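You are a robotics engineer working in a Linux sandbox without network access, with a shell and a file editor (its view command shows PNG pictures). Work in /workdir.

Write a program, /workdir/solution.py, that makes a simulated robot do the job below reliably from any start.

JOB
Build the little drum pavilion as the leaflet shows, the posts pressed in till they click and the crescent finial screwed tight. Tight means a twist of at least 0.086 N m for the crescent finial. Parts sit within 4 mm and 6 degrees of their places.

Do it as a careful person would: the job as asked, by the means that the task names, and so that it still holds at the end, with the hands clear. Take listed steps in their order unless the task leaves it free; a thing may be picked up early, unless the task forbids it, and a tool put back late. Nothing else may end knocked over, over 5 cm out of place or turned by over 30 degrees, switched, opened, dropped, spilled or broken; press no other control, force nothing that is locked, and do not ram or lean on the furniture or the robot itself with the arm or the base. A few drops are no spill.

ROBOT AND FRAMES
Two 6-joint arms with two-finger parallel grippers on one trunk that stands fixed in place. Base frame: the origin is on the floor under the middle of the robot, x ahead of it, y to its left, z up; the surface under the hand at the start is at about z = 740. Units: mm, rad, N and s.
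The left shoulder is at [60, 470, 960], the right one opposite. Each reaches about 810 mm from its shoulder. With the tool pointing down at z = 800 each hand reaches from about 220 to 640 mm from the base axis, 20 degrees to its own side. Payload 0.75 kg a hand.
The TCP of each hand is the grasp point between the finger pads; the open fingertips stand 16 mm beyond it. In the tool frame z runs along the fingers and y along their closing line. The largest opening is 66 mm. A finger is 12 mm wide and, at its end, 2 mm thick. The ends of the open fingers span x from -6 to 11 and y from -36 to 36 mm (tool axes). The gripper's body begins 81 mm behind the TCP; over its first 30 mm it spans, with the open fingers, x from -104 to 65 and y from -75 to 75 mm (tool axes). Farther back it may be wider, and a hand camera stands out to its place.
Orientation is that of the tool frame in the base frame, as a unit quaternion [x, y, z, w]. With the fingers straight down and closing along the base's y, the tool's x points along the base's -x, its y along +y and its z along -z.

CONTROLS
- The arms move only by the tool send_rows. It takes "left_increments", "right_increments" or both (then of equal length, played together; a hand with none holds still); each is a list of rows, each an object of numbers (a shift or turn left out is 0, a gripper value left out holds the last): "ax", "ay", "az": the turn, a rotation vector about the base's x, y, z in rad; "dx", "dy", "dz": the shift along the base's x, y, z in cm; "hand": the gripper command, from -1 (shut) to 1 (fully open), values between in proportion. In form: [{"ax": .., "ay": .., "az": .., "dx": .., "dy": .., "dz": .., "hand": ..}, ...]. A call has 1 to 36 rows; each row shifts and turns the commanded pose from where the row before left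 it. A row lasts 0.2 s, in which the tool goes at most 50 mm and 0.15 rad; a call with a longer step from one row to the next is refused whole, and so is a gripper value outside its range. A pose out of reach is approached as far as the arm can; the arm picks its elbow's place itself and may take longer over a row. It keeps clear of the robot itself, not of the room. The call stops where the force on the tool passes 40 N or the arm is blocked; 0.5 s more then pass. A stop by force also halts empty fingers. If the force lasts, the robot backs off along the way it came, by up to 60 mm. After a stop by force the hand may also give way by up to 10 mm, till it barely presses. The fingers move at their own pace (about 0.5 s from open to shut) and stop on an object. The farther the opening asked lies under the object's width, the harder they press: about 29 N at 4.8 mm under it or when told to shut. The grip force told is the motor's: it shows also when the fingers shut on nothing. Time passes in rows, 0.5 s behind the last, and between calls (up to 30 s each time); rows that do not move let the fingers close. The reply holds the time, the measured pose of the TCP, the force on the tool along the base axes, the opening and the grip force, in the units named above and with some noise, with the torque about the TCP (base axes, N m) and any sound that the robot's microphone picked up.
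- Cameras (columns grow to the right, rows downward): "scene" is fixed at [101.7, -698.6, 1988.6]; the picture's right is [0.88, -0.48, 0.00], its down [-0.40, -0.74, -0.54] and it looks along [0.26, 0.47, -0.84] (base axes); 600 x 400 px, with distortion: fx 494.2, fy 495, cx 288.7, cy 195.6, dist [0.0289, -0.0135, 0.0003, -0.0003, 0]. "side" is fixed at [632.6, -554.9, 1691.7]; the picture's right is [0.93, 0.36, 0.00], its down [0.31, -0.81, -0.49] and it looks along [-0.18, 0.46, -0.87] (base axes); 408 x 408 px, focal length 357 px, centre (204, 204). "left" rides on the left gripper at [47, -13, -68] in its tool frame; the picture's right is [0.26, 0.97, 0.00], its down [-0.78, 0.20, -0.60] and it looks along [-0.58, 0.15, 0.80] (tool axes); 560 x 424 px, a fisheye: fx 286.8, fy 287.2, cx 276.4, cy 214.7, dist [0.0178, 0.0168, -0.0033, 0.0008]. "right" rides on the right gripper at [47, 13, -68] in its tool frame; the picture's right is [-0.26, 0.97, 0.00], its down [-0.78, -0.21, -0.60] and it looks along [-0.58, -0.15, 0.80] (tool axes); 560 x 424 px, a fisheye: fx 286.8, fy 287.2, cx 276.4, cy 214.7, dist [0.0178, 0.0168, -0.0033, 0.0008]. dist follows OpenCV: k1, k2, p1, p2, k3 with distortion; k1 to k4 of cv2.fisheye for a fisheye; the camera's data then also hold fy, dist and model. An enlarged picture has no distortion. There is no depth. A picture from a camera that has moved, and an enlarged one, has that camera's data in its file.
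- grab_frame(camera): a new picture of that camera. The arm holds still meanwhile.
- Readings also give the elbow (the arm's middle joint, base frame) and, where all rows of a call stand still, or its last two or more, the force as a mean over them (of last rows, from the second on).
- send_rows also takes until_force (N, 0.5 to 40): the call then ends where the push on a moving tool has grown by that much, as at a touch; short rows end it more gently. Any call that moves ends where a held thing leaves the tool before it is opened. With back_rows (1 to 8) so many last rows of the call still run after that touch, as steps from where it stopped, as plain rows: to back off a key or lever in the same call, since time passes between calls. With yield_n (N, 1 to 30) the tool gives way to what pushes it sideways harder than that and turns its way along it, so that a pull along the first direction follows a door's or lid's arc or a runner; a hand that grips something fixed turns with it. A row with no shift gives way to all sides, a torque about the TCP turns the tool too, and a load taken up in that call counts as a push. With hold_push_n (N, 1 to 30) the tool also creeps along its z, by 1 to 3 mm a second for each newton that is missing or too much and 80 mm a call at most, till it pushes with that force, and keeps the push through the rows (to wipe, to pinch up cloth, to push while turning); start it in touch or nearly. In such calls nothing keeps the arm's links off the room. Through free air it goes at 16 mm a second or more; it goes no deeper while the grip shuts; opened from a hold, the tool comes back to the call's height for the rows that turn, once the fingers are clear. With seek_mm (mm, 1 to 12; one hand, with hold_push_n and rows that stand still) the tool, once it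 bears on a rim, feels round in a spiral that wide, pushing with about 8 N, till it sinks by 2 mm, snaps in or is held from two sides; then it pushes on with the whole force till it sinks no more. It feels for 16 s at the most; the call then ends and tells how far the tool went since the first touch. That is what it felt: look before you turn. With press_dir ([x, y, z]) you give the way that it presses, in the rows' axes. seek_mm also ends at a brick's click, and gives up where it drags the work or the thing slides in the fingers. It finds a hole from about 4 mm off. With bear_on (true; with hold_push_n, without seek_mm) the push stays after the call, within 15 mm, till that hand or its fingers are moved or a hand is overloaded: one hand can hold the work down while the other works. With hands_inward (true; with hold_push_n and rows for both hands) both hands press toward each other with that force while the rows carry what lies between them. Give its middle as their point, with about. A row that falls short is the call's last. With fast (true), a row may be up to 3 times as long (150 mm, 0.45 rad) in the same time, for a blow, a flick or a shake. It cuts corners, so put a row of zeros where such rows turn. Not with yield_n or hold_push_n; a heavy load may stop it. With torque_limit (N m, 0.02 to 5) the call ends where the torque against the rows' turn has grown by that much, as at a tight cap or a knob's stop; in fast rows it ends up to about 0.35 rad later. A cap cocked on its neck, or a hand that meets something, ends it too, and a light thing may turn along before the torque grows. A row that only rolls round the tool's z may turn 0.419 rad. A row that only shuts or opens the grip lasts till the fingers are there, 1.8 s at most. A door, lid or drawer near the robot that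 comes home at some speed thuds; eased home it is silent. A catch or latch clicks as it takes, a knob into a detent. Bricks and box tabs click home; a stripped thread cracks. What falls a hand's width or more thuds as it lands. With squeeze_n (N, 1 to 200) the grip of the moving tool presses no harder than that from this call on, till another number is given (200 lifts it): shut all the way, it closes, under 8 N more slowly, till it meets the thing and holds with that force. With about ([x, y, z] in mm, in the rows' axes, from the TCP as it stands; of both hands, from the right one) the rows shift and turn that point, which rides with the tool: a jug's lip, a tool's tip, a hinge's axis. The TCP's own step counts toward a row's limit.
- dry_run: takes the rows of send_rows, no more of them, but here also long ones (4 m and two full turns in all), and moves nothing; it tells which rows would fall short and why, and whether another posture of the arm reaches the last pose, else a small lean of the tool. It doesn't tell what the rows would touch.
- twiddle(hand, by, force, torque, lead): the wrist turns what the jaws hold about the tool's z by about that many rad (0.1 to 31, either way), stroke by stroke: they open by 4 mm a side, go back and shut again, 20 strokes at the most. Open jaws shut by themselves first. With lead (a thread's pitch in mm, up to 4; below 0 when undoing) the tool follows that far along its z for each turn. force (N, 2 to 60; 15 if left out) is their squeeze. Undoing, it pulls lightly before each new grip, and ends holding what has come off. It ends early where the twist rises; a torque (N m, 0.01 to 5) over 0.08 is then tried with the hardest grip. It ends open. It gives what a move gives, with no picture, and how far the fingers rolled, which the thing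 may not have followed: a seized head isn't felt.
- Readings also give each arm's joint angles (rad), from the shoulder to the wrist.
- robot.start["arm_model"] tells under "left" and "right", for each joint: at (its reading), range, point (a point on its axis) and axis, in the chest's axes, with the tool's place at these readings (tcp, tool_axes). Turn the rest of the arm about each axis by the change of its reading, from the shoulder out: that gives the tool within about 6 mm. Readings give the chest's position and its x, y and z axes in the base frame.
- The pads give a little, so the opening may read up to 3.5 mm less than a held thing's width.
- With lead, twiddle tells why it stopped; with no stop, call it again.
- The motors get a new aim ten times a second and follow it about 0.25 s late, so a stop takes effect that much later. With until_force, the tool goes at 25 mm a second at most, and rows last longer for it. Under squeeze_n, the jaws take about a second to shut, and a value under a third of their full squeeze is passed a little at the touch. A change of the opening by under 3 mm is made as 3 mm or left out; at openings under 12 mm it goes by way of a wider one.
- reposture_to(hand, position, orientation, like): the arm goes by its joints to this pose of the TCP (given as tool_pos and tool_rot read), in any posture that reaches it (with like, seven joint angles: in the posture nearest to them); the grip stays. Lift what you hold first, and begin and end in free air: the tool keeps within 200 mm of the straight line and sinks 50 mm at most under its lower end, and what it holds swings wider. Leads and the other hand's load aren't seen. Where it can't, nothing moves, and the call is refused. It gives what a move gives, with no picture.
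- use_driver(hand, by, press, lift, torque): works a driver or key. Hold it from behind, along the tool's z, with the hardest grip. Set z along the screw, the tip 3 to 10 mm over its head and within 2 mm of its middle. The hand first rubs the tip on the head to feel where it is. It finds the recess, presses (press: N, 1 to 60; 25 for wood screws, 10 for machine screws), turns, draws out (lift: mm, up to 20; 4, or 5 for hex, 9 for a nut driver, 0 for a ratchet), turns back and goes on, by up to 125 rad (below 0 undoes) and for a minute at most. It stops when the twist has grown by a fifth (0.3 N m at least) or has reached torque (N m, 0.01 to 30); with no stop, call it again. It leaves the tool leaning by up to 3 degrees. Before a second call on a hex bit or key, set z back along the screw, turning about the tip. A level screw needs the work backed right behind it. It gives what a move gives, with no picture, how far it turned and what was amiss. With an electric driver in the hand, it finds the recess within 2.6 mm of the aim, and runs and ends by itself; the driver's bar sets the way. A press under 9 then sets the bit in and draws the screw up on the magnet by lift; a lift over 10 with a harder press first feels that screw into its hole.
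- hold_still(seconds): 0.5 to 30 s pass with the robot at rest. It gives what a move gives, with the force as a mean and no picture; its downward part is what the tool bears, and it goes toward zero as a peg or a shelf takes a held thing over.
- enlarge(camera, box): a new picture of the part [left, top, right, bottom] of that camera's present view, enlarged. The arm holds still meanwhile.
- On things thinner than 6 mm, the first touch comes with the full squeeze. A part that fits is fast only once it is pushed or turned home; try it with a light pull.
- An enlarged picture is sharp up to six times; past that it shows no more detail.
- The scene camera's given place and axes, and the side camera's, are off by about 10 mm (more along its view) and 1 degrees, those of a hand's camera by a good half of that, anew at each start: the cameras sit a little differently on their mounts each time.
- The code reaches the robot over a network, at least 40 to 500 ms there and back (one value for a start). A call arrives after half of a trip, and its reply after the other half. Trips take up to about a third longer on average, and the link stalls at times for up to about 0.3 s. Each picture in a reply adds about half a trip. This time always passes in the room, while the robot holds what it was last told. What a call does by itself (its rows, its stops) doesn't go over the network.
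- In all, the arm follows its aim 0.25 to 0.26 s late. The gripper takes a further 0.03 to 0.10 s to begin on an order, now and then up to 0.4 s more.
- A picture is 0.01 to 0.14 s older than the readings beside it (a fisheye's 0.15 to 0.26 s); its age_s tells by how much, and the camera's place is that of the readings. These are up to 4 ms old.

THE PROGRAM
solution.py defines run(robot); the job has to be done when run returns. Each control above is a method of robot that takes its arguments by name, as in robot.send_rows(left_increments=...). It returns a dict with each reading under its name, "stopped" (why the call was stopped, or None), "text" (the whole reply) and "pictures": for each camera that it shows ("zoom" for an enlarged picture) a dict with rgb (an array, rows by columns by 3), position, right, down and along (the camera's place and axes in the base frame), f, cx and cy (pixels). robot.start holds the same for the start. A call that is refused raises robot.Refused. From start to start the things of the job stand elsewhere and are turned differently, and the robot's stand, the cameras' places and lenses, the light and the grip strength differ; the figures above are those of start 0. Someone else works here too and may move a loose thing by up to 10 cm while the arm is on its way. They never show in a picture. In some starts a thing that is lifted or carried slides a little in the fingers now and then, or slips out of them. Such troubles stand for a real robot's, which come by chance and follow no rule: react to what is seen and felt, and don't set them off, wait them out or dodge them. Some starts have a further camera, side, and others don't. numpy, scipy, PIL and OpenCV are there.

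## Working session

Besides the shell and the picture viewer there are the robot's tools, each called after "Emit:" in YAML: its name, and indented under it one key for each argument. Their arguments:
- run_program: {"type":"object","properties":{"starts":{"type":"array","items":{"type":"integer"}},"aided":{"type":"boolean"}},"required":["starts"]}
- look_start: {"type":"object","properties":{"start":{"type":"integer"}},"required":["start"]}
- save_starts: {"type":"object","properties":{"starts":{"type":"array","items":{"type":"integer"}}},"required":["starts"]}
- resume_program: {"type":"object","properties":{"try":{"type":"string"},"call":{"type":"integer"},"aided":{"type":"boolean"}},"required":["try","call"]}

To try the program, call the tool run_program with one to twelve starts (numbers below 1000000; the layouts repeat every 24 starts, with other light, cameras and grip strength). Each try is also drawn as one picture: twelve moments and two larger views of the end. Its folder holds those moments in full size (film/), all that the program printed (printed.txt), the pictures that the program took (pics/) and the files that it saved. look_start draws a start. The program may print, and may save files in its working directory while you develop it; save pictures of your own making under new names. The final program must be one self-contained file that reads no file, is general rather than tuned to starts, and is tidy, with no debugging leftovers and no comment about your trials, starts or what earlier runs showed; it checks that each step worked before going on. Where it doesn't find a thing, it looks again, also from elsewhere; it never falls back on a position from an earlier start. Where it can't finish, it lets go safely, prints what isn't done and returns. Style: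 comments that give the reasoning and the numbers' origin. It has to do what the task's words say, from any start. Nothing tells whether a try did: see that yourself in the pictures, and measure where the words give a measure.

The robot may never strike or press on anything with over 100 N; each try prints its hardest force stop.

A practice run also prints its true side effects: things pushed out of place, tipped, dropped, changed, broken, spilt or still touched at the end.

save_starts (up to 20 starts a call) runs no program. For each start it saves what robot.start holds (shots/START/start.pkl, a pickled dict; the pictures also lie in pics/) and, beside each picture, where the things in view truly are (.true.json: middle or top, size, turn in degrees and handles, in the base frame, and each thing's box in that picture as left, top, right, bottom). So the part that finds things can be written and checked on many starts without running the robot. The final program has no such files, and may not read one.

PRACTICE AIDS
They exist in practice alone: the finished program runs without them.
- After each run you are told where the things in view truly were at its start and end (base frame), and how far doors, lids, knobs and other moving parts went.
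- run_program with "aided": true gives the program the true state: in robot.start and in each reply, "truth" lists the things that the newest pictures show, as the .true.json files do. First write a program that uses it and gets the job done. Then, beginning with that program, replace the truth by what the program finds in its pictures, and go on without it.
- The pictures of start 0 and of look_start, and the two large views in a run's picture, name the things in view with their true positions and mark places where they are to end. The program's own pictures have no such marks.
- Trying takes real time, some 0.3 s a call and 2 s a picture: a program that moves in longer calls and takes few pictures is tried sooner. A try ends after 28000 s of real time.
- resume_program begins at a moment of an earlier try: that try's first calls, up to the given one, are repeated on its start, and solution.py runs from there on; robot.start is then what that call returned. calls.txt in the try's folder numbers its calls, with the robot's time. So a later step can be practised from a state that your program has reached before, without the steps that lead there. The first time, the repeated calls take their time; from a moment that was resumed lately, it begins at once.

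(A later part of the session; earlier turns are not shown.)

```bash
cd /workdir && cat src/c_vision.py src/d_belief.py
```

```text
# ---------------------------------------------------------------------------
# Pictures, and the fitting of a shape's outline to their edges
# ---------------------------------------------------------------------------
# A tone weighs the logarithms of red, green and blue so that a thing scores higher than its
# surroundings. Only differences across an edge are used: exposure and colour cast cancel.
# The second number is the least difference that counts as an edge; the wood's grain stays under it.
TONES = {
    "dark": ((-0.5, -0.4, -0.1), 0.20),
    "green": ((-1.0, 1.0, 0.0), 0.14),
    "red": ((1.0, -1.2, 0.0), 0.16),
    "gold": ((0.6, 0.3, -1.0), 0.16),
    "pale": ((-0.5, 0.9, 0.1), 0.07),
    "any": (None, 0.07),
}
DIRECTIONS = 16


class Picture:
    def __init__(self, data, camera):
        self.camera, self.rgb = camera, np.ascontiguousarray(data["rgb"])
        self.size = np.array(self.rgb.shape[1::-1])
        self.focal = np.array([data["f"], data.get("fy", data["f"])], float)
        self.centre = np.array([data["cx"], data["cy"]], float) - 0.5  # told from the corner of the first pixel
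        self.model, self.dist = data.get("model"), np.array(data.get("dist", np.zeros(5)), float)
        self.told = np.eye(4)
        axes = np.array([data["right"], data["down"], data["along"]]).T
        self.told[:3, :3], self.told[:3, 3] = Rotation.from_matrix(axes).as_matrix(), data["position"]
        # The 12 grey levels keep the grain of nearly black pixels out of the logarithm.
        self.log = np.log(cv2.GaussianBlur(np.float32(self.rgb), (0, 0), 0.8) + 12)
        self.light = cv2.GaussianBlur(255 * (np.float32(self.rgb) / 255) ** 2.2, (0, 0), 0.8)
        self.tables = {}

    def project(self, points):
        """Pixels of points that are given in the camera's frame."""
        side, depth = points[..., :2], points[..., 2:]
        if self.model == "fisheye":
            radius = norm(side, axis=-1, keepdims=True) + 1e-9
            angle = np.minimum(np.arctan2(radius, depth), 1.6)
            flat = side / radius * angle * np.polyval(np.r_[self.dist[::-1], 1], angle ** 2)
        else:
            flat = side / np.maximum(depth, 1e-3)
            if self.model:  # the tangential terms stay under 0.2 px
                flat = flat * np.polyval([*self.dist[[4, 1, 0]], 1], np.minimum((flat ** 2).sum(-1, keepdims=True), 1))
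        return self.centre + self.focal * flat

    def rays(self, pixels):
        """Unit rays in the camera's frame."""
        flat = (np.asarray(pixels, float) - self.centre) / self.focal
        seen = radius = norm(flat, axis=-1, keepdims=True) + 1e-9
        terms = np.r_[self.dist[::-1], 1] if self.model == "fisheye" else [*self.dist[[4, 1, 0]], 1]
        for _ in range(6):
            radius = seen / np.polyval(terms, radius ** 2)
        angle = radius if self.model == "fisheye" else np.arctan(radius)
        return np.concatenate([flat / seen * np.sin(angle), np.cos(angle)], -1)

    def shows(self, pixels, border=4):
        inside = ((pixels > border) & (pixels < self.size - 1 - border)).all(-1)
        if self.model == "fisheye":  # the lens leaves the corners black
            inside &= norm((pixels - self.centre) / self.focal, axis=-1) < 1.1
        return inside

    def sample(self, image, pixels):
        pixels = pixels.astype(np.float32)
        return cv2.remap(image, pixels[..., 0], pixels[..., 1], cv2.INTER_LINEAR, borderMode=cv2.BORDER_REPLICATE)

    def distances(self, tone):
        """For each outward direction, every pixel's distance to the next edge of that tone."""
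        if tone not in self.tables:
            weights, least = TONES[tone]
            # A step of height h, blurred as here, has a slope of about h / 3.2 a pixel; Sobel gives 8 times it.
            dx, dy = (cv2.Sobel(self.log, cv2.CV_32F, a, 1 - a) * (-0.4 / least) for a in (1, 0))
            if weights is None:
                best = np.argmax(dx ** 2 + dy ** 2, -1)[..., None]
                dx, dy = (np.take_along_axis(d, best, -1)[..., 0] for d in (dx, dy))
            else:
                dx, dy = dx @ np.float32(weights), dy @ np.float32(weights)
            rows, cols = np.nonzero(cv2.Canny(np.int16(dx * 100), np.int16(dy * 100), 80, 130, L2gradient=True))
            angle = np.arctan2(dy[rows, cols], dx[rows, cols])
            tables = []
            for k in range(DIRECTIONS // (2 if weights is None else 1)):
                along = np.cos(angle - k * 2 * np.pi / DIRECTIONS)
                alike = (np.abs(along) if weights is None else along) > np.cos(24 * DEG)
                free = np.ones(dx.shape, np.uint8)
                free[rows[alike], cols[alike]] = 0
                tables.append(cv2.distanceTransform(free, cv2.DIST_L2, 3))
            self.tables[tone] = np.array(tables)
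        return self.tables[tone]


class Outline:
    """Points on a shape's visible outline in one picture, for its pose in the camera's frame."""

    def __init__(self, picture, shape, pose, screens=(), count=260, border=4):
        eye = inv(pose)[:3, 3]
        pieces = [piece for piece in shape.solids + shape.rims if piece.tone]
        edges = [piece.outline(eye) for piece in pieces]
        owner = np.repeat(np.arange(len(pieces)), [len(e) for e in edges])
        edges = np.vstack(edges)
        along = edges[:, 1] - edges[:, 0]
        # About one point for each pixel at first; they are thinned out once the hidden ones are gone.
        length = np.cumsum(norm(unit(edges[:, 1] - eye) - unit(edges[:, 0] - eye), axis=1)) * picture.focal[0]
        marks = np.arange(0, length[-1], max(1.5, length[-1] / 3000))
        index = np.searchsorted(length, marks)
        share = (length[index] - marks) / (np.diff(length, prepend=0)[index] + 1e-9)
        points, along, owner = edges[index, 1] - share[:, None] * along[index], along[index], owner[index]
        keep = np.nonzero(picture.shows(picture.project(apply(pose, points)), border))[0]
        keep = keep[::len(keep) // (2 * count) + 1]
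        tones = np.array([piece.tone for piece in pieces])
        for solid in shape.solids:
            entry = solid.entry(eye, points[keep], -0.05)
            hidden = entry < 0.999
            if solid.tone:  # an outline before a piece of the same stuff hardly shows
                alike = np.array([isinstance(p, Solid) and p is not solid and p.tone == solid.tone for p in pieces])
                hidden |= alike[owner[keep]] & np.isfinite(solid.entry(eye, points[keep], 0.1))
            keep = keep[~hidden]
        for screen, place, margin in screens:
            local = inv(place) @ pose
            for solid in screen.solids:
                entry = solid.entry(apply(local, eye), apply(local, points[keep]), margin)
                keep = keep[np.where(tones[owner[keep]] == solid.tone, np.isinf(entry), entry > 0.999)]
        keep = keep[::len(keep) // count + 1]
        self.points, owner = points[keep], owner[keep]
        self.tones = tones[owner]
        outward = unit(np.cross(along[keep], self.points - eye))
        middles = np.array([piece.middle for piece in pieces])[owner]
        outward *= np.sign(((self.points - middles) * outward).sum(1))[:, None]
        self.pixels = picture.project(apply(pose, self.points))
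        tangent = unit(picture.project(apply(pose, self.points + 0.05 * unit(along[keep]))) - self.pixels)
        self.normals = tangent[:, ::-1] * (1, -1)
        beyond = picture.project(apply(pose, self.points + 0.05 * outward)) - self.pixels
        self.normals *= np.sign((self.normals * beyond).sum(1))[:, None]
        self.scale = picture.focal[0] / norm(self.points - eye, axis=1)  # pixels for each mm
        self.picture, self.pose = picture, pose

    def slopes(self):
        """How the pixels move with a nudge of the pose: points x 2 x 6."""
        steps = np.diag([1e-4] * 3 + [1e-2] * 3)
        moved = [self.picture.project(apply(self.pose @ nudge(step), self.points)) for step in steps]
        return np.stack([(pixels - self.pixels) / step.sum() for pixels, step in zip(moved, steps)], -1)

    def misses(self, pixels):
        """Distances to the next fitting edge, for many trial outlines at once."""
        width, height = self.picture.size
        cols, rows = np.rint(pixels[..., 0]).astype(int), np.rint(pixels[..., 1]).astype(int)
        spots = rows.clip(0, height - 1) * width + cols.clip(0, width - 1)
        heading = np.rint(np.arctan2(self.normals[:, 1], self.normals[:, 0]) * DIRECTIONS / (2 * np.pi)).astype(int)
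        result = np.empty(spots.shape, np.float32)
        for tone in set(self.tones):
            tables, mine = self.picture.distances(tone), self.tones == tone
            result[..., mine] = tables.ravel()[spots[..., mine] + heading[mine] % len(tables) * width * height]
        return result

    def offsets(self, reach):
        """How far outward of each point the best edge lies, finer than a pixel (nan: there is none)."""
        steps = np.arange(-reach - 3, reach + 4)
        line = self.pixels[:, None] + steps[:, None] * self.normals[:, None]
        beside = (self.normals[:, ::-1] * (1, -1))[:, None]
        log, light = (sum(self.picture.sample(image, line + k * beside) for k in (-1, 0, 1)) / 3
                      for image in (self.picture.log, self.picture.light))
        drop = log[:, :-4] - log[:, 4:]
        strength = np.empty(drop.shape[:2])
        for tone in set(self.tones):
            (weights, least), mine = TONES[tone], self.tones == tone
            strength[mine] = (np.abs(drop[mine]).max(-1) if weights is None else drop[mine] @ weights) / least
        # A lens blurs light, not grey levels: placed by the latter, an edge would lie 0.3 px to the dark side.
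        slope = norm(light[:, 1:-3] - light[:, 3:-1], axis=-1)
        before, here, after = slope[:, :-2], slope[:, 1:-1], slope[:, 2:]
        peak = (here >= before) & (here > after) & (strength[:, 1:-1] > 0.8)
        place = steps[3:-3] + 0.5 * (after - before) / np.maximum(2 * here - before - after, 1e-6)
        merit = np.where(peak, np.minimum(strength[:, 1:-1], 4) / (1 + (2 * steps[3:-3] / reach) ** 2), 0)
        best = merit.argmax(1)
        each = np.arange(len(best))
        return np.where(merit[each, best] > 0, place[each, best], np.nan)


def search(outline, covariance):
    """The nudge, within the covariance, that lays the outline on most edges: a shrinking random search."""
    slopes = outline.slopes() @ np.linalg.cholesky(covariance + 1e-12 * np.eye(6))
    _, sizes, axes = np.linalg.svd(slopes.reshape(-1, 6), full_matrices=False)
    sizes = sizes / np.sqrt(len(slopes))  # pixels for one standard deviation along each axis
    if sizes[0] < 1.2:
        return np.zeros(6)
    slopes = (slopes @ axes.T).reshape(-1, 6).astype(np.float32)
    dice = np.random.default_rng(0)
    trials = dice.normal(size=(2500, 6)) * np.where(sizes > sizes[0] / 4, 1.25, 0.6)
    reach = max(sizes[0] / 2, 3)
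    while True:
        pixels = outline.pixels.astype(np.float32) + (np.float32(trials) @ slopes.T).reshape(len(trials), -1, 2)
        cost = np.minimum(outline.misses(pixels) / reach, 1).mean(1) + 0.005 * (trials ** 2).sum(1)
        best = trials[np.argsort(cost)[:40]]
        if reach < 2.5:
            return np.linalg.cholesky(covariance + 1e-12 * np.eye(6)) @ axes.T @ best[0]
        reach *= 0.7
        scatter = np.minimum(0.4 * reach / (sizes + 1e-9), 0.6) * dice.uniform(0.3, 1.3, (600, 1))
        trials = np.vstack([best, best[(40 * dice.random(600) ** 2).astype(int)] + dice.normal(size=(600, 6)) * scatter])


class Fit:
    """A shape's pose in a camera's frame, fitted from a guess and the guess's covariance.

    support is the share of the outline that lies on edges. weight and pull tell what the picture
    alone says of a nudge d of the fitted pose: its cost is d.weight.d / 2 - pull.d.
    """

    def __init__(self, picture, shape, guess, covariance, screens=()):
        self.pose, self.support, self.count = guess, 0.0, 0
        self.outline = Outline(picture, shape, guess, screens, count=150)
        if len(self.outline.points) < 15:
            return
        self.pose = guess @ nudge(search(self.outline, covariance))
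        prior = inv(covariance + 1e-12 * np.eye(6))
        for reach in (5, 3, 2):
            self.outline = outline = Outline(picture, shape, self.pose, screens)
            offsets = outline.offsets(reach) if len(outline.points) else np.zeros(0)
            found = np.isfinite(offsets)
            if found.sum() < 12:
                self.support = 0.0
                return
            slopes = np.einsum("ni,nij->nj", outline.normals, outline.slopes())[found]
            # An edge is good to half a pixel and the shapes to 0.12 mm; neighbours err alike,
            # so a whole outline counts as about 30 separate measurements.
            error = np.hypot(0.5, 0.12 * outline.scale[found])
            offsets, step, moved = offsets[found], np.zeros(6), six(inv(guess) @ self.pose)
            for slack in (reach, reach / 2, 1, 1):
                rest = offsets - slopes @ step
                trust = min(1, 30 / len(found)) / error ** 2 / (1 + (rest / (1.5 * slack * error)) ** 2) ** 2
                self.weight = (slopes.T * trust) @ slopes
                step = np.linalg.solve(self.weight + prior, (slopes.T * trust) @ offsets - prior @ moved)
            rest = offsets - slopes @ step
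            self.pose, self.pull = self.pose @ nudge(step), (slopes.T * trust) @ rest
            self.count = int((np.abs(rest) < 2.2 * error).sum())
            self.support = self.count / len(found)
        moved = six(inv(guess) @ self.pose)
        self.surprise = np.sqrt(moved @ prior @ moved)
# ---------------------------------------------------------------------------
# One Kalman filter for all that is uncertain: the arms' errors, the cameras' mounts, the parts' poses
# ---------------------------------------------------------------------------
def adjoint(pose):
    """Takes a nudge in the pose's own frame to the frame that the pose is given in."""
    turn = pose[:3, :3]
    return np.block([[turn, np.zeros((3, 3))], [np.cross(np.eye(3), pose[:3, 3]) @ turn, turn]])


class Unknown:
    """A pose, or six joint angles, with six rows in the filter's covariance."""

    def __init__(self, value, rows):
        self.value, self.rows = value, rows

    def shift(self, step):
        self.value = self.value + step if self.value.ndim == 1 else self.value @ nudge(step)


class Place:
    """A pose in the room, and how it moves with each unknown that it hangs on."""

    def __init__(self, pose=np.eye(4), slopes=()):
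        self.pose, self.slopes = pose, tuple(slopes)

    def then(self, unknown):
        pose = self.pose @ unknown.value
        return Place(pose, self.slopes + ((unknown, adjoint(pose)),))

    def moved(self, pose):
        return Place(self.pose @ pose, self.slopes)


class Belief:
    def __init__(self):
        self.unknowns, self.covariance = [], np.zeros((0, 0))

    def add(self, value, covariance):
        size = len(self.covariance)
        self.unknowns.append(Unknown(value, slice(size, size + 6)))
        self.covariance = np.pad(self.covariance, (0, 6))
        self.loosen(self.unknowns[-1], covariance)
        return self.unknowns[-1]

    def loosen(self, unknown, covariance):
        self.covariance[unknown.rows, unknown.rows] += covariance

    def reset(self, unknown, value, covariance):
        unknown.value = value
        self.covariance[unknown.rows] = self.covariance[:, unknown.rows] = 0
        self.loosen(unknown, covariance)

    def relation(self, a, b):
        """Place b's pose in place a, and the nudge of it that each number in the filter makes."""
        slopes = np.zeros((6, len(self.covariance)))
        for place, sign in ((a, -1), (b, 1)):
            for unknown, slope in place.slopes:
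                slopes[:, unknown.rows] += sign * slope
        return inv(a.pose) @ b.pose, adjoint(inv(b.pose)) @ slopes

    def expect(self, a, b):
        pose, slopes = self.relation(a, b)
        return pose, slopes @ self.covariance @ slopes.T

    def rehang(self, unknown, carrier, place):
        """From now on the unknown stands for the place's pose in the carrier."""
        change = np.eye(len(self.covariance))
        unknown.value, change[unknown.rows] = self.relation(carrier, place)
        self.covariance = change @ self.covariance @ change.T

    def learn(self, a, b, pose, weight, pull=np.zeros(6)):
        """Takes in that place b() was measured at this pose in place a(); weight and pull as in Fit."""
        total = np.zeros(len(self.covariance))
        for _ in range(3):  # at first the errors are degrees, too large for one linear step
            now, slopes = self.relation(a(), b())
            shared = self.covariance @ slopes.T
            gain = shared @ inv(np.eye(6) + weight @ slopes @ shared)
            step = gain @ (pull - weight @ (six(inv(pose) @ now) - slopes @ total)) - total
            total += step
            for unknown in self.unknowns:
                unknown.shift(step[unknown.rows])
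        self.covariance -= gain @ weight @ shared.T
        self.covariance = (self.covariance + self.covariance.T) / 2
```

```bash
cd /workdir && cat src/e_parts.py src/f_arm.py
```

```text
# ---------------------------------------------------------------------------
# The kit and the hand, as measured from close-up pictures
# ---------------------------------------------------------------------------
TABLE = 740.0
TRAY_TOP, BASE_TOP = TABLE + 8, TABLE + 26
PAD = np.array([3.6, 0.0, 16.0])  # the middle of a fingertip's edge, in the tool frame
WIDE_OPEN = 66.0
BOTH = (1, -1)


@lru_cache(None)
def finger_shape(opening):
    """The fingers taper and toe in, so that their very tips meet."""
    corners = [(-1.37, -0.1, 16), (8.59, -0.1, 16), (-1.37, 1.5, 16), (8.59, 1.69, 16),
               (-26.4, 6.9, -54), (22.5, 6.9, -54), (-26.4, 30, -54), (22.5, 32.8, -54)]
    return Shape(Solid([(x, s * (opening / 2 + y), z) for x, y, z in corners], "dark") for s in BOTH)


@lru_cache(None)
def hand_shape(hand, opening):
    carriages = [block(44, 30, -75, -54, y=s * (opening / 2 + 20), tone="dark") for s in BOTH]
    body = [block(46, 150, -98, -73, tone="dark"), block(70, 72, -228, -98, x=-5, tone="dark"),
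            block(76, 46, -140, -92, x=-68, tone="dark"), block(36, 32, -98, -58, 50, -14 * SIDE[hand], "dark")]
    return Shape(finger_shape(opening).solids + carriages + body)


FOREARM_SHAPE = Shape([block(FOREARM + 40, 64, -28, 28, x=-FOREARM / 2, tone="dark")])


class Kind:
    """A sort of part. Its frame has z up as it is built in.

    twins: in how many turns about z it looks the same (0: it is round).
    grips: points to pinch; headings: the ways the hand may face there; width: what the fingers close on.
    deep: how far the fingertips reach past the point; spare: how much wider they open, in all.
    depth: how far it sinks from the first touch to its seat; play: how far off it may come down.
    """

    def __init__(self, name, shape, twins, grips=(), headings=(), width=0, deep=0, spare=0, depth=0, play=0):
        self.name, self.shape, self.twins = name, shape, twins
        self.grips, self.headings = grips, np.array(headings) * DEG
        self.width, self.deep, self.opening = width, deep, min(round(width + spare), WIDE_OPEN)
        self.depth, self.play = depth, play


ANY_WAY = range(0, 360, 15)
LYING = frame((0, np.pi / 2, 0))

# The base's frame is in the middle of its top; its front, with the plaque's slot, is toward -y.
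BASE = Kind("base", Shape(
    [block(220, 144, -14, 0), block(226, 150, -26, -14)],
    [Rim(circle(5.15, 0, 75 * a, 36 * b), "dark") for a, b in product(BOTH, BOTH)]
    + [Rim(circle(3.77, 0, 98 * s, -60), "dark") for s in BOTH]
    + [Rim(rectangle(11.4, 57.5, 0, 23 * s), "dark") for s in BOTH]
    + [Rim(rectangle(81.7, 4.4, 0, 0, -59), "dark"), Rim(rectangle(219.8, 143.8, 0), "any")]),
    twins=1, grips=[(0, 0, -4)], headings=(90, 270), width=34.6, deep=4, spare=6)
CRADLE = Kind("cradle", Shape(
    [bevelled(10, 56, 0, 21.2, "dark")]
    + [bevelled(10, 8, -26, 39.1, "dark").moved(frame((s * np.pi / 4, 0, 0), (0, 0, 39.5))) for s in BOTH]),
    twins=2, grips=[(0, 0, 39.5)], headings=(90, 270), width=10, deep=4, spare=14, depth=10, play=0.4)
DRUM = Kind("drum", Shape(
    [turned([(radius, s * z) for radius, z in ((26.6, 29.5), (25.9, 35.3)) for s in BOTH], "red").moved(LYING)]
    + [turned([(25.9, s * 35.6), (24.4, s * 46.5)], "any").moved(LYING) for s in BOTH]),
    twins=2, grips=[(0, 0, 0)], headings=(0, 180), width=53, deep=9, spare=13, depth=3, play=1.0)
PLAQUE = Kind("plaque", Shape([block(80, 3, 0, 40, tone="green")]),
              twins=2, grips=[(x, 0, 31) for x in (0, -12, 12)], headings=(0, 180), width=3, deep=6, spare=11,
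              depth=10, play=0.4)
BEATER = Kind("beater", Shape(
    [turned([(3, 0), (3, 55)], "any"), turned([(4, 55), (7, 57.8), (7, 70.9), (3.9, 74)], "any")]),
    twins=0, grips=[(0, 0, 64.5)], headings=ANY_WAY, width=14, deep=6, spare=14, depth=10, play=0.4)
POST = Kind("post", Shape(
    [turned([(4.5, 0), (4.5, 13)], "dark"), turned([(6.92, 13), (6.92, 125)], "dark"),
     turned([(3.5, 125), (3.5, 132.7), (1.8, 136)], "dark")]),
    twins=0, grips=[(0, 0, z) for z in (75, 90, 105)], headings=ANY_WAY, width=14, deep=8, spare=16,
    depth=13, play=0.4)
BEAM = Kind("beam", Shape([bevelled(180, 16, 0, 13.3, "any")], [Rim(circle(4.4, 13.3, 75 * s), "dark") for s in BOTH]),
            twins=2, grips=[(0, 0, 7.5)], headings=(0, 180), width=16, deep=3, spare=12, depth=11, play=0.7)
ROOF = Kind("roof", Shape(
    [block(190, 104, 0, 7), Solid(rectangle(208, 123.6, 7) + rectangle(208, 123.6, 10) + rectangle(40, 38, 39.6), "green"),
     block(33.4, 33.4, 39.6, 56.6, tone="red"), turned([(2.4, 56.6), (2.4, 92)], "any")]),
    twins=2, grips=[(0, 0, 50)], headings=(0, 90, 180, 270), width=34, deep=5, spare=20, depth=7, play=0.7)
DOME = Kind("dome", Shape(
    [turned([(16.1, 0), (16.1, 4.6)], "gold"),
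     turned([(17.7, 4.6), (18.8, 7), (19.5, 11), (18.6, 16), (14.7, 21), (10.6, 24.5), (7, 27)], "gold")],
    [Rim(circle(3.3, 27), "dark")]),
    twins=0, grips=[(0, 0, 11.5)], headings=ANY_WAY, width=39, deep=6, spare=14, depth=35.4, play=0.5)
FINIAL = Kind("finial", Shape(
    [turned([(8.95, 0), (8.95, 12), (3, 16.5)], "gold"),
     Solid([(11 * np.cos(a), 1.5 * s, 26 + 11 * np.sin(a)) for a in np.arange(140, 401, 20) * DEG for s in BOTH], "gold")]),
    twins=2, grips=[(0, 0, 8)], headings=(0, 30, 150, 180, 210, 330), width=17.6, deep=3, spare=14, depth=3, play=0.4)

# A tray's frame is in the middle of its top, with y away from the robot.
TRAY = Kind("tray", Shape([block(250, 310, -8, 0)], [Rim(rectangle(250, 310, 0), "pale")]), twins=2)
RACKS = Kind("tray with the racks", Shape(
    TRAY.shape.solids + [block(100, 20, 0, 12, 60, -100), block(204, 77, 0, 11, 1, 17.5), block(201, 32, 0, 16, -6.5, 115)],
    TRAY.shape.rims), twins=1)
RACKED = ([(PLAQUE, at(60, -100))] + [(CRADLE, at(x, 17.5)) for x in (-25, -85)]
          + [(BEATER, at(x, 17.5)) for x in (90, 40)] + [(POST, at(x, 115, 3)) for x in (75, 20, -35, -90)])


class Thing:
    """One part or tray. Its pose is kept relative to its carrier: an arm, the base, or None for the room."""

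    def __init__(self, belief, kind, pose, covariance):
        self.belief, self.kind, self.shape, self.carrier = belief, kind, kind.shape, None
        self.where = belief.add(pose, covariance)

    def place(self):
        return (self.carrier.place() if self.carrier else Place()).then(self.where)

    @property
    def pose(self):
        return self.place().pose

    def hang_on(self, carrier):
        self.belief.rehang(self.where, carrier.place() if carrier else Place(), self.place())
        self.carrier = carrier
# ---------------------------------------------------------------------------
# An arm: where its tool and camera truly are, and moves that allow for its joints' friction
# ---------------------------------------------------------------------------
# Where a joint comes to rest, less its command (rad), after turning backward (row 0) and forward (row 1).
# These are first guesses from the readings; each arm goes on learning its own.
LAG = np.array([[1.5, 36, 12, 3, 7, 3], [-2.5, 5, 0, -3, -1, -3]]) / 1000
STIFFNESS = np.array([200, 200, 200, 60, 60, 30]) * 1000.0  # N mm for each rad that a joint is held off


class Setback(Exception):
    """Something didn't work out; the step may be tried again."""


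class Arm:
    def __init__(self, robot, belief, hand):
        self.robot, self.belief, self.hand = robot, belief, hand
        # The stated errors: degrees in the joints, millimetres in the stand, about 6 mm and 0.5 degrees in the mount.
        self.root = belief.add(at(*SHOULDER[hand]), spread(0.2, 7))
        self.offsets = belief.add(np.zeros(6), np.eye(6) * (1.8 * DEG) ** 2)
        self.play = belief.add(np.eye(4), spread(0.15, 0.5))
        self.mount = belief.add(MOUNT[hand], spread(0.45, (3.5, 4, 6.5)))
        self.lens = Picture(robot.start["pictures"][hand], hand)
        self.lag, self.sense = LAG.copy(), np.ones(6, int)
        self.held = self.command = None
        self.read(robot.start)
        self.aim = self.q

    def read(self, reply):
        self.q = np.delete(reply[self.hand + "_joint angles"], 2)
        self.opening, self.force = reply[self.hand + "_opening"], np.array(reply[self.hand + "_force"])
        self.text, self.unseen = reply.get("text", ""), True
        self.belief.reset(self.play, np.eye(4), spread(0.15, 0.5))

    def place(self):
        root = Place().then(self.root).moved(at(*-SHOULDER[self.hand]))
        q = self.q + self.offsets.value
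        tool = forward(self.hand, q)
        slope = adjoint(root.pose @ at(*tool[:3, 3])) @ jacobian(self.hand, q)
        return Place(root.pose @ tool, root.slopes + ((self.offsets, slope),)).then(self.play)

    def eye(self):
        return self.place().then(self.mount)

    @property
    def pose(self):
        return self.place().pose

    @property
    def stand(self):
        return self.root.value @ at(*-SHOULDER[self.hand])

    def pose_at(self, q):
        return self.stand @ forward(self.hand, q + self.offsets.value)

    def joints_for(self, pose):
        """The readings at which the tool truly has this pose (None: out of reach)."""
        q = inverse(self.hand, inv(self.stand) @ pose)
        if q is None:
            return None
        q = q - self.offsets.value
        # Near a straight elbow or wrist, the robot's joints no longer follow the rows as they are meant.
        usable = (q > JOINT_LOW + 0.1).all() and (q < JOINT_HIGH - 0.1).all() and q[2] > 0.45 and q[4] > 0.2
        return q if usable else None

    def strain(self, pose):
        """How awkward a pose is for this arm: about 0 to 3, inf if it can't be had."""
        q = self.joints_for(pose)
        if q is None:
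            return np.inf
        return (max(0, 1.1 - q[2]) / 0.4) ** 2 + (max(0, 0.6 - q[4]) / 0.25) ** 2 + 0.3 * q[3] ** 2 + 0.1 * q[5] ** 2

    def bodies(self, q=None):
        """The hand and the forearm as (shape, pose)."""
        tool = self.pose if q is None else self.pose_at(q)
        wrist = self.stand @ links(self.hand, (self.q if q is None else q) + self.offsets.value)[3]
        return [(hand_shape(self.hand, round(self.opening)), tool), (FOREARM_SHAPE, wrist)]

    def snap(self, points=None, border=14):
        """A picture by the hand's camera, enlarged as far as these points of the room stay in it."""
        if points is None:
            data = self.robot.grab_frame(camera=self.hand)["pictures"][self.hand]
        else:
            size = self.lens.size
            pixels = self.lens.project(apply(inv(self.eye().pose), points)).clip(0, size)
            half = np.clip(np.ptp(pixels, axis=0).max() / 2 + border, size[0] / 12, size[1] / 2)  # sharp up to 6 times
            middle = np.clip((pixels.min(0) + pixels.max(0)) / 2, half, size - half)
            box = [int(value) for value in (*(middle - half), *(middle + half))]
            data = self.robot.enlarge(camera=self.hand, box=box)["pictures"]["zoom"]
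        picture = Picture(data, self.hand)
        # The camera's told place gives the joints more finely than their own readings do.
        q = inverse(self.hand, picture.told @ inv(MOUNT[self.hand]), self.q)
        self.q = self.q if q is None else q
        return picture

    def reposture(self, q):
        """Goes there by the joints. Only this makes known where the commanded pose is."""
        pose = forward(self.hand, q)
        self.read(self.robot.reposture_to(hand=self.hand, position=pose[:3, 3].tolist(),
                                          orientation=Rotation.from_matrix(pose[:3, :3]).as_quat().tolist(),
                                          like=np.insert(q, 2, 0).tolist()))
        self.command, self.aim = q, self.q

    def send(self, commands, opening=None, **options):
        """Sends commands for the joints as rows of the tool's pose."""
        rows, start = [], self.q
        for q in commands:
            before, after = forward(self.hand, self.command), forward(self.hand, q)
            turn, shift = six(after @ inv(before))[:3], after[:3, 3] - before[:3, 3]
            count = int(max(norm(turn) / 0.149, norm(shift) / 49.5)) + 1
            row = dict(zip(("ax", "ay", "az", "dx", "dy", "dz"), (np.r_[turn, shift / 10] / count).tolist()))
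            rows += [row if opening is None else {**row, "hand": 2 * opening / WIDE_OPEN - 1}] * count
            self.command = q
        for first in range(0, len(rows), 36):
            reply = self.robot.send_rows(**{self.hand + "_increments": rows[first:first + 36]}, **options)
            self.read(reply)
            if reply["stopped"]:
                self.command = self.aim = self.q
                raise Setback(f"the {self.hand} arm was stopped: {reply['stopped']}")
        self.belief.loosen(self.offsets, np.eye(6) * (0.04 * DEG) ** 2 * norm(self.q - start))

    def follow(self, path, opening=None, rest=1, **options):
        """Leads the joints' readings through the path, each command ahead by its joint's lag."""
        commands = []
        for q in path:
            self.sense = np.where(np.abs(q - self.aim) > 1e-4, q > self.aim, self.sense)
            lag = self.lag[self.sense, range(6)]
            if not commands and np.abs(self.aim - lag - self.command).max() > 0.004:
                commands.append(self.aim - lag)  # first take up the friction, so that all joints set off together
            commands.append(q - lag)
            self.aim = q
        self.send(commands + commands[-1:] * rest, opening, **options)

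    def learn_lag(self, share):
        """To be called after a move through free air."""
        self.lag[self.sense, range(6)] += share * (self.q - self.aim)
        self.lag = self.lag.clip(LAG - 0.03, LAG + 0.03)

    def line(self, end, step, start=None):
        """Joint angles along the straight way to a tool pose, about step mm apart."""
        start = self.pose_at(self.aim) if start is None else start
        way = six(inv(start) @ end)
        count = int(np.hypot(norm(way[3:]), 200 * norm(way[:3])) / step) + 1
        path = [self.joints_for(between(start, end, (k + 1) / count)) for k in range(count)]
        if any(q is None for q in path):
            raise Setback(f"the {self.hand} arm doesn't reach")
        return path

    def set_opening(self, opening, **options):
        self.send([self.command], opening, **options)

    def relax(self):
        """Takes all push off: the commands go to the middle of the friction around where the joints are."""
        self.aim = self.q
        self.send([self.q - self.lag.mean(0)] * 2)
```

```bash
cd /workdir && cat src/g_bench.py src/h_handling.py
```

```text
# ---------------------------------------------------------------------------
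# The bench: looking at things, and getting about between them
# ---------------------------------------------------------------------------
IN_HAND = spread(3, 3)  # how far a thing may have slid in the fingers unnoticed
ON_TABLE = spread((0.05, 0.05, 3), (4, 4, 0.05))


def around(point, reach):
    return point + reach * np.vstack([np.eye(3), -np.eye(3)])


def raised(pose, height):
    return at(z=height) @ pose


class Bench:
    def __init__(self, robot):
        self.robot, self.belief, self.things = robot, Belief(), []
        self.arms = [Arm(robot, self.belief, hand) for hand in HANDS]

    def other(self, arm):
        return self.arms[arm is self.arms[0]]

    def add(self, kind, pose, covariance):
        self.things.append(Thing(self.belief, kind, pose, covariance))
        return self.things[-1]

    def obstacles(self, *but):
        return [(thing.shape, thing.pose) for thing in self.things if thing not in but]

    def screens(self, arm, but=None):
        """All that may hide a thing from the arm's camera, as Outline takes it."""
        back = inv(arm.eye().pose)
        screens = [(finger_shape(round(arm.opening)), back @ arm.pose, 1.0)]
        screens += [(shape, back @ pose, 2.0) for shape, pose in self.other(arm).bodies()]
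        return screens + [(thing.shape, back @ thing.pose, 0.8 if thing.kind.depth else -0.3)
                          for thing in self.things if thing is not but]

    def calibrate_camera(self, arm):
        """The open fingers are always in view, and show how the camera sits on the hand."""
        shape = finger_shape(round(arm.opening, 1))
        for points in (None, apply(arm.pose, shape.points)):
            picture = arm.snap(points)
            guess, covariance = self.belief.expect(arm.eye(), arm.place())
            fit = Fit(picture, shape, guess, 2 * covariance)
            if fit.support > 0.5:
                self.belief.learn(arm.eye, arm.place, fit.pose, fit.weight, fit.pull)

    def match(self, arm, picture, thing, slack):
        """Looks for the thing where it is believed to be, then within the slack. Tells whether it was seen."""
        guess, covariance = self.belief.expect(arm.eye(), thing.place())
        screens = self.screens(arm, thing)
        fit = Fit(picture, thing.shape, guess, 2 * covariance + spread(0.1, 0.15), screens)
        if fit.support < 0.85 or fit.surprise > 3:
            loose = Fit(picture, thing.shape, guess, 3 * covariance + slack, screens)
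            if loose.support > 0.6 and (loose.support > fit.support + 0.08 or fit.surprise > 3):
                self.belief.loosen(thing.where, slack)
                fit = loose
        if fit.support < 0.55:
            return False
        self.belief.learn(arm.eye, thing.place, fit.pose, fit.weight, fit.pull)
        return True

    def look_at(self, arm, thing, slack):
        return self.match(arm, arm.snap(apply(thing.pose, thing.shape.corners)), thing, slack)

    def room(self, arm, q, obstacles, opening):
        """How far the hand, its load and the forearm are from everything at these joint angles."""
        (_, tool), forearm = arm.bodies(q)
        moving = [(hand_shape(arm.hand, round(opening)), tool), forearm]
        if arm.held:
            moving.append((arm.held.shape, tool @ arm.held.where.value))
        return min(clearance(shape, pose, obstacles, min(30, apply(pose, shape.corners)[:, 2].min() - TABLE))
                   for shape, pose in moving)

    def route(self, arm, start, goal, opening):
        """A path for the joints: straight if that is free, else over the top, and drawn in toward the shoulder."""
        obstacles = self.obstacles(arm.held) + self.other(arm).bodies()
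        ends = [(arm.pose_at(q)[:3, 3], self.room(arm, q, obstacles, opening)) for q in (start, goal)]
        lowest, best = min(point[2] for point, _ in ends), (-np.inf, None)
        for rise, pull in sorted(product((0, 30, 60, 100, 140, 190, 250, 310), (0, 70, 150)), key=sum):
            vias = [self.lifted(arm, q, max(0, lowest + rise - point[2]), pull) for q, (point, _) in zip((start, goal), ends)]
            path, margin = self.paced(arm, [start, *vias, goal]), np.inf
            for q in [q for a, b in zip([start] + path, path) for q in ((a + b) / 2, b)]:
                here = arm.pose_at(q)[:3, 3]
                # Fast moves stray by up to 20 mm; less is asked near the ends, where the pace is slow.
                wanted = min(22, *(room - 2 + 0.2 * norm(here - point) for point, room in ends))
                margin = min(margin, self.room(arm, q, obstacles, opening) - wanted, 100 * (q[4] - 0.15))
                if margin <= best[0]:
                    break
            if margin >= 0:
                return path
            best = max(best, (margin, path), key=lambda option: option[0])
        if best[0] < -14:
            raise Setback(f"no free way for the {arm.hand} arm")
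        return best[1]

    @staticmethod
    def lifted(arm, q, rise, pull):
        """The joints with the tool higher by rise, and nearer the shoulder by pull or by what the reach demands."""
        pose = raised(forward(arm.hand, q), rise)
        wrist = pose[:3, 3] - WRIST * pose[:3, 2] - SHOULDER[arm.hand]
        span, out = max(585, norm(wrist - rise * UP)), norm(wrist[:2])
        allowed = min(max(out - pull, min(out, 220)), np.sqrt(max(span ** 2 - wrist[2] ** 2, 1)))
        result = inverse(arm.hand, at(*wrist[:2] * (allowed / out - 1)) @ pose)
        return q if result is None else result

    @staticmethod
    def paced(arm, corners):
        """Rows along straight lines in the joints, setting off and ending gently."""
        fine = np.vstack([np.linspace(a, b, 8) for a, b in zip(corners, corners[1:])])
        poses = [forward(arm.hand, q) for q in fine]
        steps = np.array([six(inv(a) @ b) for a, b in zip(poses, poses[1:])])
        sizes = np.max([norm(steps[:, :3], axis=1) / 0.13, norm(steps[:, 3:], axis=1) / 36,
                        np.abs(np.diff(fine, axis=0)).max(1) / 0.2], 0)
        marks = np.r_[0, np.cumsum(sizes + 1e-9)]
        count = int(marks[-1]) + 3
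        pace = np.minimum(1, np.minimum(np.arange(count) + 1, count - np.arange(count)) / 3)
        return list(np.array([np.interp(np.cumsum(pace) / pace.sum() * marks[-1], marks, joint) for joint in fine.T]).T)

    def go(self, arm, pose, opening=None, then=()):
        goal = arm.joints_for(pose)
        if goal is None:
            raise Setback(f"the {arm.hand} arm doesn't reach")
        arm.follow(self.route(arm, arm.aim, goal, max(arm.opening, opening or 0)) + list(then), opening, rest=2)
        arm.learn_lag(0.5)

    @staticmethod
    def viewpoint(arm, point, distance, heading, tilt):
        """The tool pose that has the point at this distance in the camera's free view, just past the fingertips."""
        pose = pointing(heading, tilt)
        sight = MOUNT[arm.hand][:3, 3] + distance * unit(np.array([-0.35, 0.12 * SIDE[arm.hand], 0.93]))
        return at(*(point - apply(pose, sight))) @ pose

    def stand_by(self, worker, tool, points):
        """Brings the other arm to where it sees these points, across the worker's own line of sight."""
        arm, middle = self.other(worker), points.mean(0)
        working = [body for height in (0, 50) for body in worker.bodies(self.lifted(worker, worker.joints_for(tool), height, 0))]
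        obstacles = self.obstacles(worker.held)
        own_sight = unit(middle - (tool @ worker.mount.value)[:3, 3])
        outward = np.arctan2(*(middle - SHOULDER[arm.hand])[1::-1])

        def cost(pose):
            if arm.strain(pose) > 3:
                return np.inf
            hand, eye = hand_shape(arm.hand, WIDE_OPEN), (pose @ arm.mount.value)[:3, 3]
            sight = unit(middle - eye)
            if clearance(hand, pose, obstacles) < 30 or clearance(hand, pose, working, 70) < 70:
                return np.inf
            hidden = ~arm.lens.shows(arm.lens.project(apply(inv(pose @ arm.mount.value), points)), 25)
            for shape, place in obstacles + working[:2] + [(finger_shape(WIDE_OPEN), pose)]:
                local = apply(inv(place), np.vstack([eye, points]))
                for solid in shape.solids:
                    hidden |= solid.entry(local[0], local[1:], 1.0) < 0.97
            return (0.5 * arm.strain(pose) + 6 * hidden.mean() + 3 * (sight @ own_sight) ** 2
                    + 2 * (sight[2] + 0.5) ** 2 + norm(middle - eye) / 200)

        options = [self.viewpoint(arm, middle, distance, outward + turn * DEG, tilt * DEG) for distance, turn, tilt
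                   in product((220, 280, 340), range(-60, 61, 15), (10, 25, 40, 50))]
        costs = [cost(pose) for pose in options]
        if min(costs) < cost(arm.pose_at(arm.aim)) - 0.5:
            self.go(arm, options[np.argmin(costs)], WIDE_OPEN)

    def park(self, arm):
        self.go(arm, self.parking(arm), WIDE_OPEN)

    @staticmethod
    def parking(arm):
        return pointing(-SIDE[arm.hand] * 20 * DEG, 0, (350, SIDE[arm.hand] * 300, 1070))

    def wake(self):
        for arm in self.arms:
            arm.reposture(inverse(arm.hand, self.parking(arm)))
            self.calibrate_camera(arm)
# ---------------------------------------------------------------------------
# Handling: choosing a grip, picking up, lining up by sight, lowering, letting go
# ---------------------------------------------------------------------------
TILTS = np.arange(0, 51, 5) * DEG
STANDOFF = 45  # the hand comes in and leaves over this length, along its fingers
HOVER = 3  # the gap under a part while it is lined up


def grip_pose(kind, point, heading, tilt):
    """The tool's pose in the part's frame."""
    return pointing(heading, tilt, point) @ at(*(kind.deep * UP - PAD))


def twins_of(kind, pose):
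    count = kind.twins or len(ANY_WAY)
    return [pose @ at(yaw=2 * np.pi * k / count) for k in range(count)]


class Handler(Bench):
    def hold_cost(self, arm, tool, opening, obstacles):
        """How bad it is to have the hand there and to come and go: by the arm's strain and the room left."""
        poses = [tool, tool @ at(z=-STANDOFF), raised(tool, 25)]
        strain = max(arm.strain(pose) for pose in poses)
        if strain == np.inf:
            return strain
        room = min(clearance(hand_shape(arm.hand, opening), pose, obstacles, 16) for pose in poses)
        return strain + ((16 - room) / 6) ** 2 if room > -1 else np.inf

    def choose_grip(self, thing, seat):
        """The arm and the grip that suit both where the part is and its seat."""
        kind, pose, obstacles = thing.kind, thing.pose, self.obstacles(thing)
        options = []
        for arm, point, tilt in product(self.arms, kind.grips, TILTS):
            grips = [grip_pose(kind, point, heading, tilt) for heading in kind.headings]
            taking = [self.hold_cost(arm, pose @ grip, kind.opening, obstacles) for grip in grips]
            for k in np.argsort(taking)[:1 if kind.twins == 0 else 3]:
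                if taking[k] < np.inf:
                    leaving = min(self.hold_cost(arm, twin @ grips[k], kind.opening, obstacles)
                                  for twin in twins_of(kind, seat))
                    # The nearer to its foot a part is held, the less it swivels in the fingers.
                    options.append((taking[k] + leaving + norm(point) / 40 + 3 * (tilt - 10 * DEG) ** 2, arm, grips[k]))
        if not options or min(option[0] for option in options) == np.inf:
            raise Setback(f"no grip for the {kind.name}")
        return min(options, key=lambda option: option[0])[1:]

    def pick(self, thing, seat):
        kind = thing.kind
        arm, grip = self.choose_grip(thing, seat)
        self.go(arm, thing.pose @ grip @ at(z=-STANDOFF), kind.opening)
        for back in (STANDOFF / 2, 0, 0, 0):
            if not self.look_at(arm, thing, ON_TABLE):
                raise Setback(f"the {kind.name} isn't where it was")
            if norm(six(inv(arm.pose) @ thing.pose @ grip)[3:] / (1.2, 0.8, 1.2)) < 1:
                break
            arm.follow(arm.line(thing.pose @ grip @ at(z=-back), 8))
            arm.learn_lag(0.6)
        arm.set_opening(0)
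        if not -4 < arm.opening - kind.width < 2:
            raise Setback(f"the fingers didn't close on the {kind.name}")
        thing.hang_on(arm)
        arm.held = thing
        self.belief.loosen(thing.where, spread(2, 1.5))
        arm.follow(arm.line(raised(arm.pose_at(arm.aim), 25), 5))
        self.check_hold(arm)
        return arm

    def check_hold(self, arm):
        if not self.look_at(arm, arm.held, IN_HAND):
            raise Setback(f"the {arm.held.kind.name} isn't seen in the hand")

    def best_twin(self, arm, seat):
        thing = arm.held
        twins, obstacles = twins_of(thing.kind, seat), self.obstacles(thing)
        costs = [self.hold_cost(arm, twin @ inv(thing.where.value), thing.kind.opening, obstacles) for twin in twins]
        if min(costs) == np.inf:
            raise Setback(f"the {thing.kind.name} can't be put in as it is held")
        return inv(seat) @ twins[np.argmin(costs)]

    def watch(self, arm, supports, points):
        """Both cameras measure the held part and what it goes onto, each in one picture."""
        seen = []
        self.belief.loosen(arm.held.where, spread(0.15, 0.15))
        for eye in (arm, self.other(arm)):
            picture = eye.snap(np.vstack([points, apply(arm.held.pose, arm.held.shape.corners)]))
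            seen.append([self.match(eye, picture, thing, slack)
                         for thing, slack in [(thing, ON_TABLE) for thing in supports] + [(arm.held, IN_HAND)]])
        return np.any(seen, 0)

    def line_up(self, arm, supports, seat, points):
        """Brings the held part just over its seat, a function that gives the seat's pose as now believed.

        Every correction backs off and comes down again. So each joint ends at the same side of its
        friction each time, the one from which it will follow the way down at once.
        """
        thing = arm.held
        height = thing.kind.depth + HOVER

        def tool(above):
            return raised(seat(), height + above) @ inv(thing.where.value) @ inv(arm.play.value)

        self.stand_by(arm, tool(0), points)
        self.go(arm, tool(18))
        for attempt in range(7):
            self.watch(arm, supports, points)
            miss = self.miss(thing, raised(seat(), height))
            if attempt:
                arm.learn_lag(0.9)
                if miss[0] < thing.kind.play * (0.7 + 0.1 * attempt) and abs(miss[1]) < 1.5:
                    return
            path = arm.line(tool(0), 3, tool(7))
            arm.follow([2 * path[0] - path[1] - 0.003 * np.sign(path[-1] - path[0])] * 2 + path)
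        raise Setback(f"the {thing.kind.name} can't be lined up")

    @staticmethod
    def miss(thing, pose):
        """How far the part's foot is off the pose: sideways, upward, and its lean."""
        off = inv(pose) @ thing.pose
        foot = thing.shape.points[thing.shape.points[:, 2] < thing.shape.points[:, 2].min() + 1]
        if not thing.kind.twins:
            foot = foot.mean(0, keepdims=True)
        shifts = apply(off, foot) - foot
        return norm(shifts[:, :2], axis=1).max(), shifts[:, 2].mean(), lean_of(off)

    def lower(self, arm, seat):
        """Lowers the lined-up part. The arm is soft, so a part that lands on the rim is pressed only lightly."""
        thing = arm.held
        for height in (thing.kind.depth - 4, -1.5):
            arm.follow(arm.line(raised(seat(), height) @ inv(thing.where.value), 2.5))
            if self.miss(thing, seat())[1] > max(height, 0) + 2.5:
                return False
        return True

    def let_go(self, arm, carrier):
        thing, arm.held = arm.held, None
        arm.relax()
        thing.hang_on(carrier)
        self.belief.loosen(thing.where, spread(1.5, 1))
        arm.set_opening(thing.kind.opening)
        arm.follow(arm.line(arm.pose_at(arm.aim) @ at(z=-STANDOFF), 7))
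```

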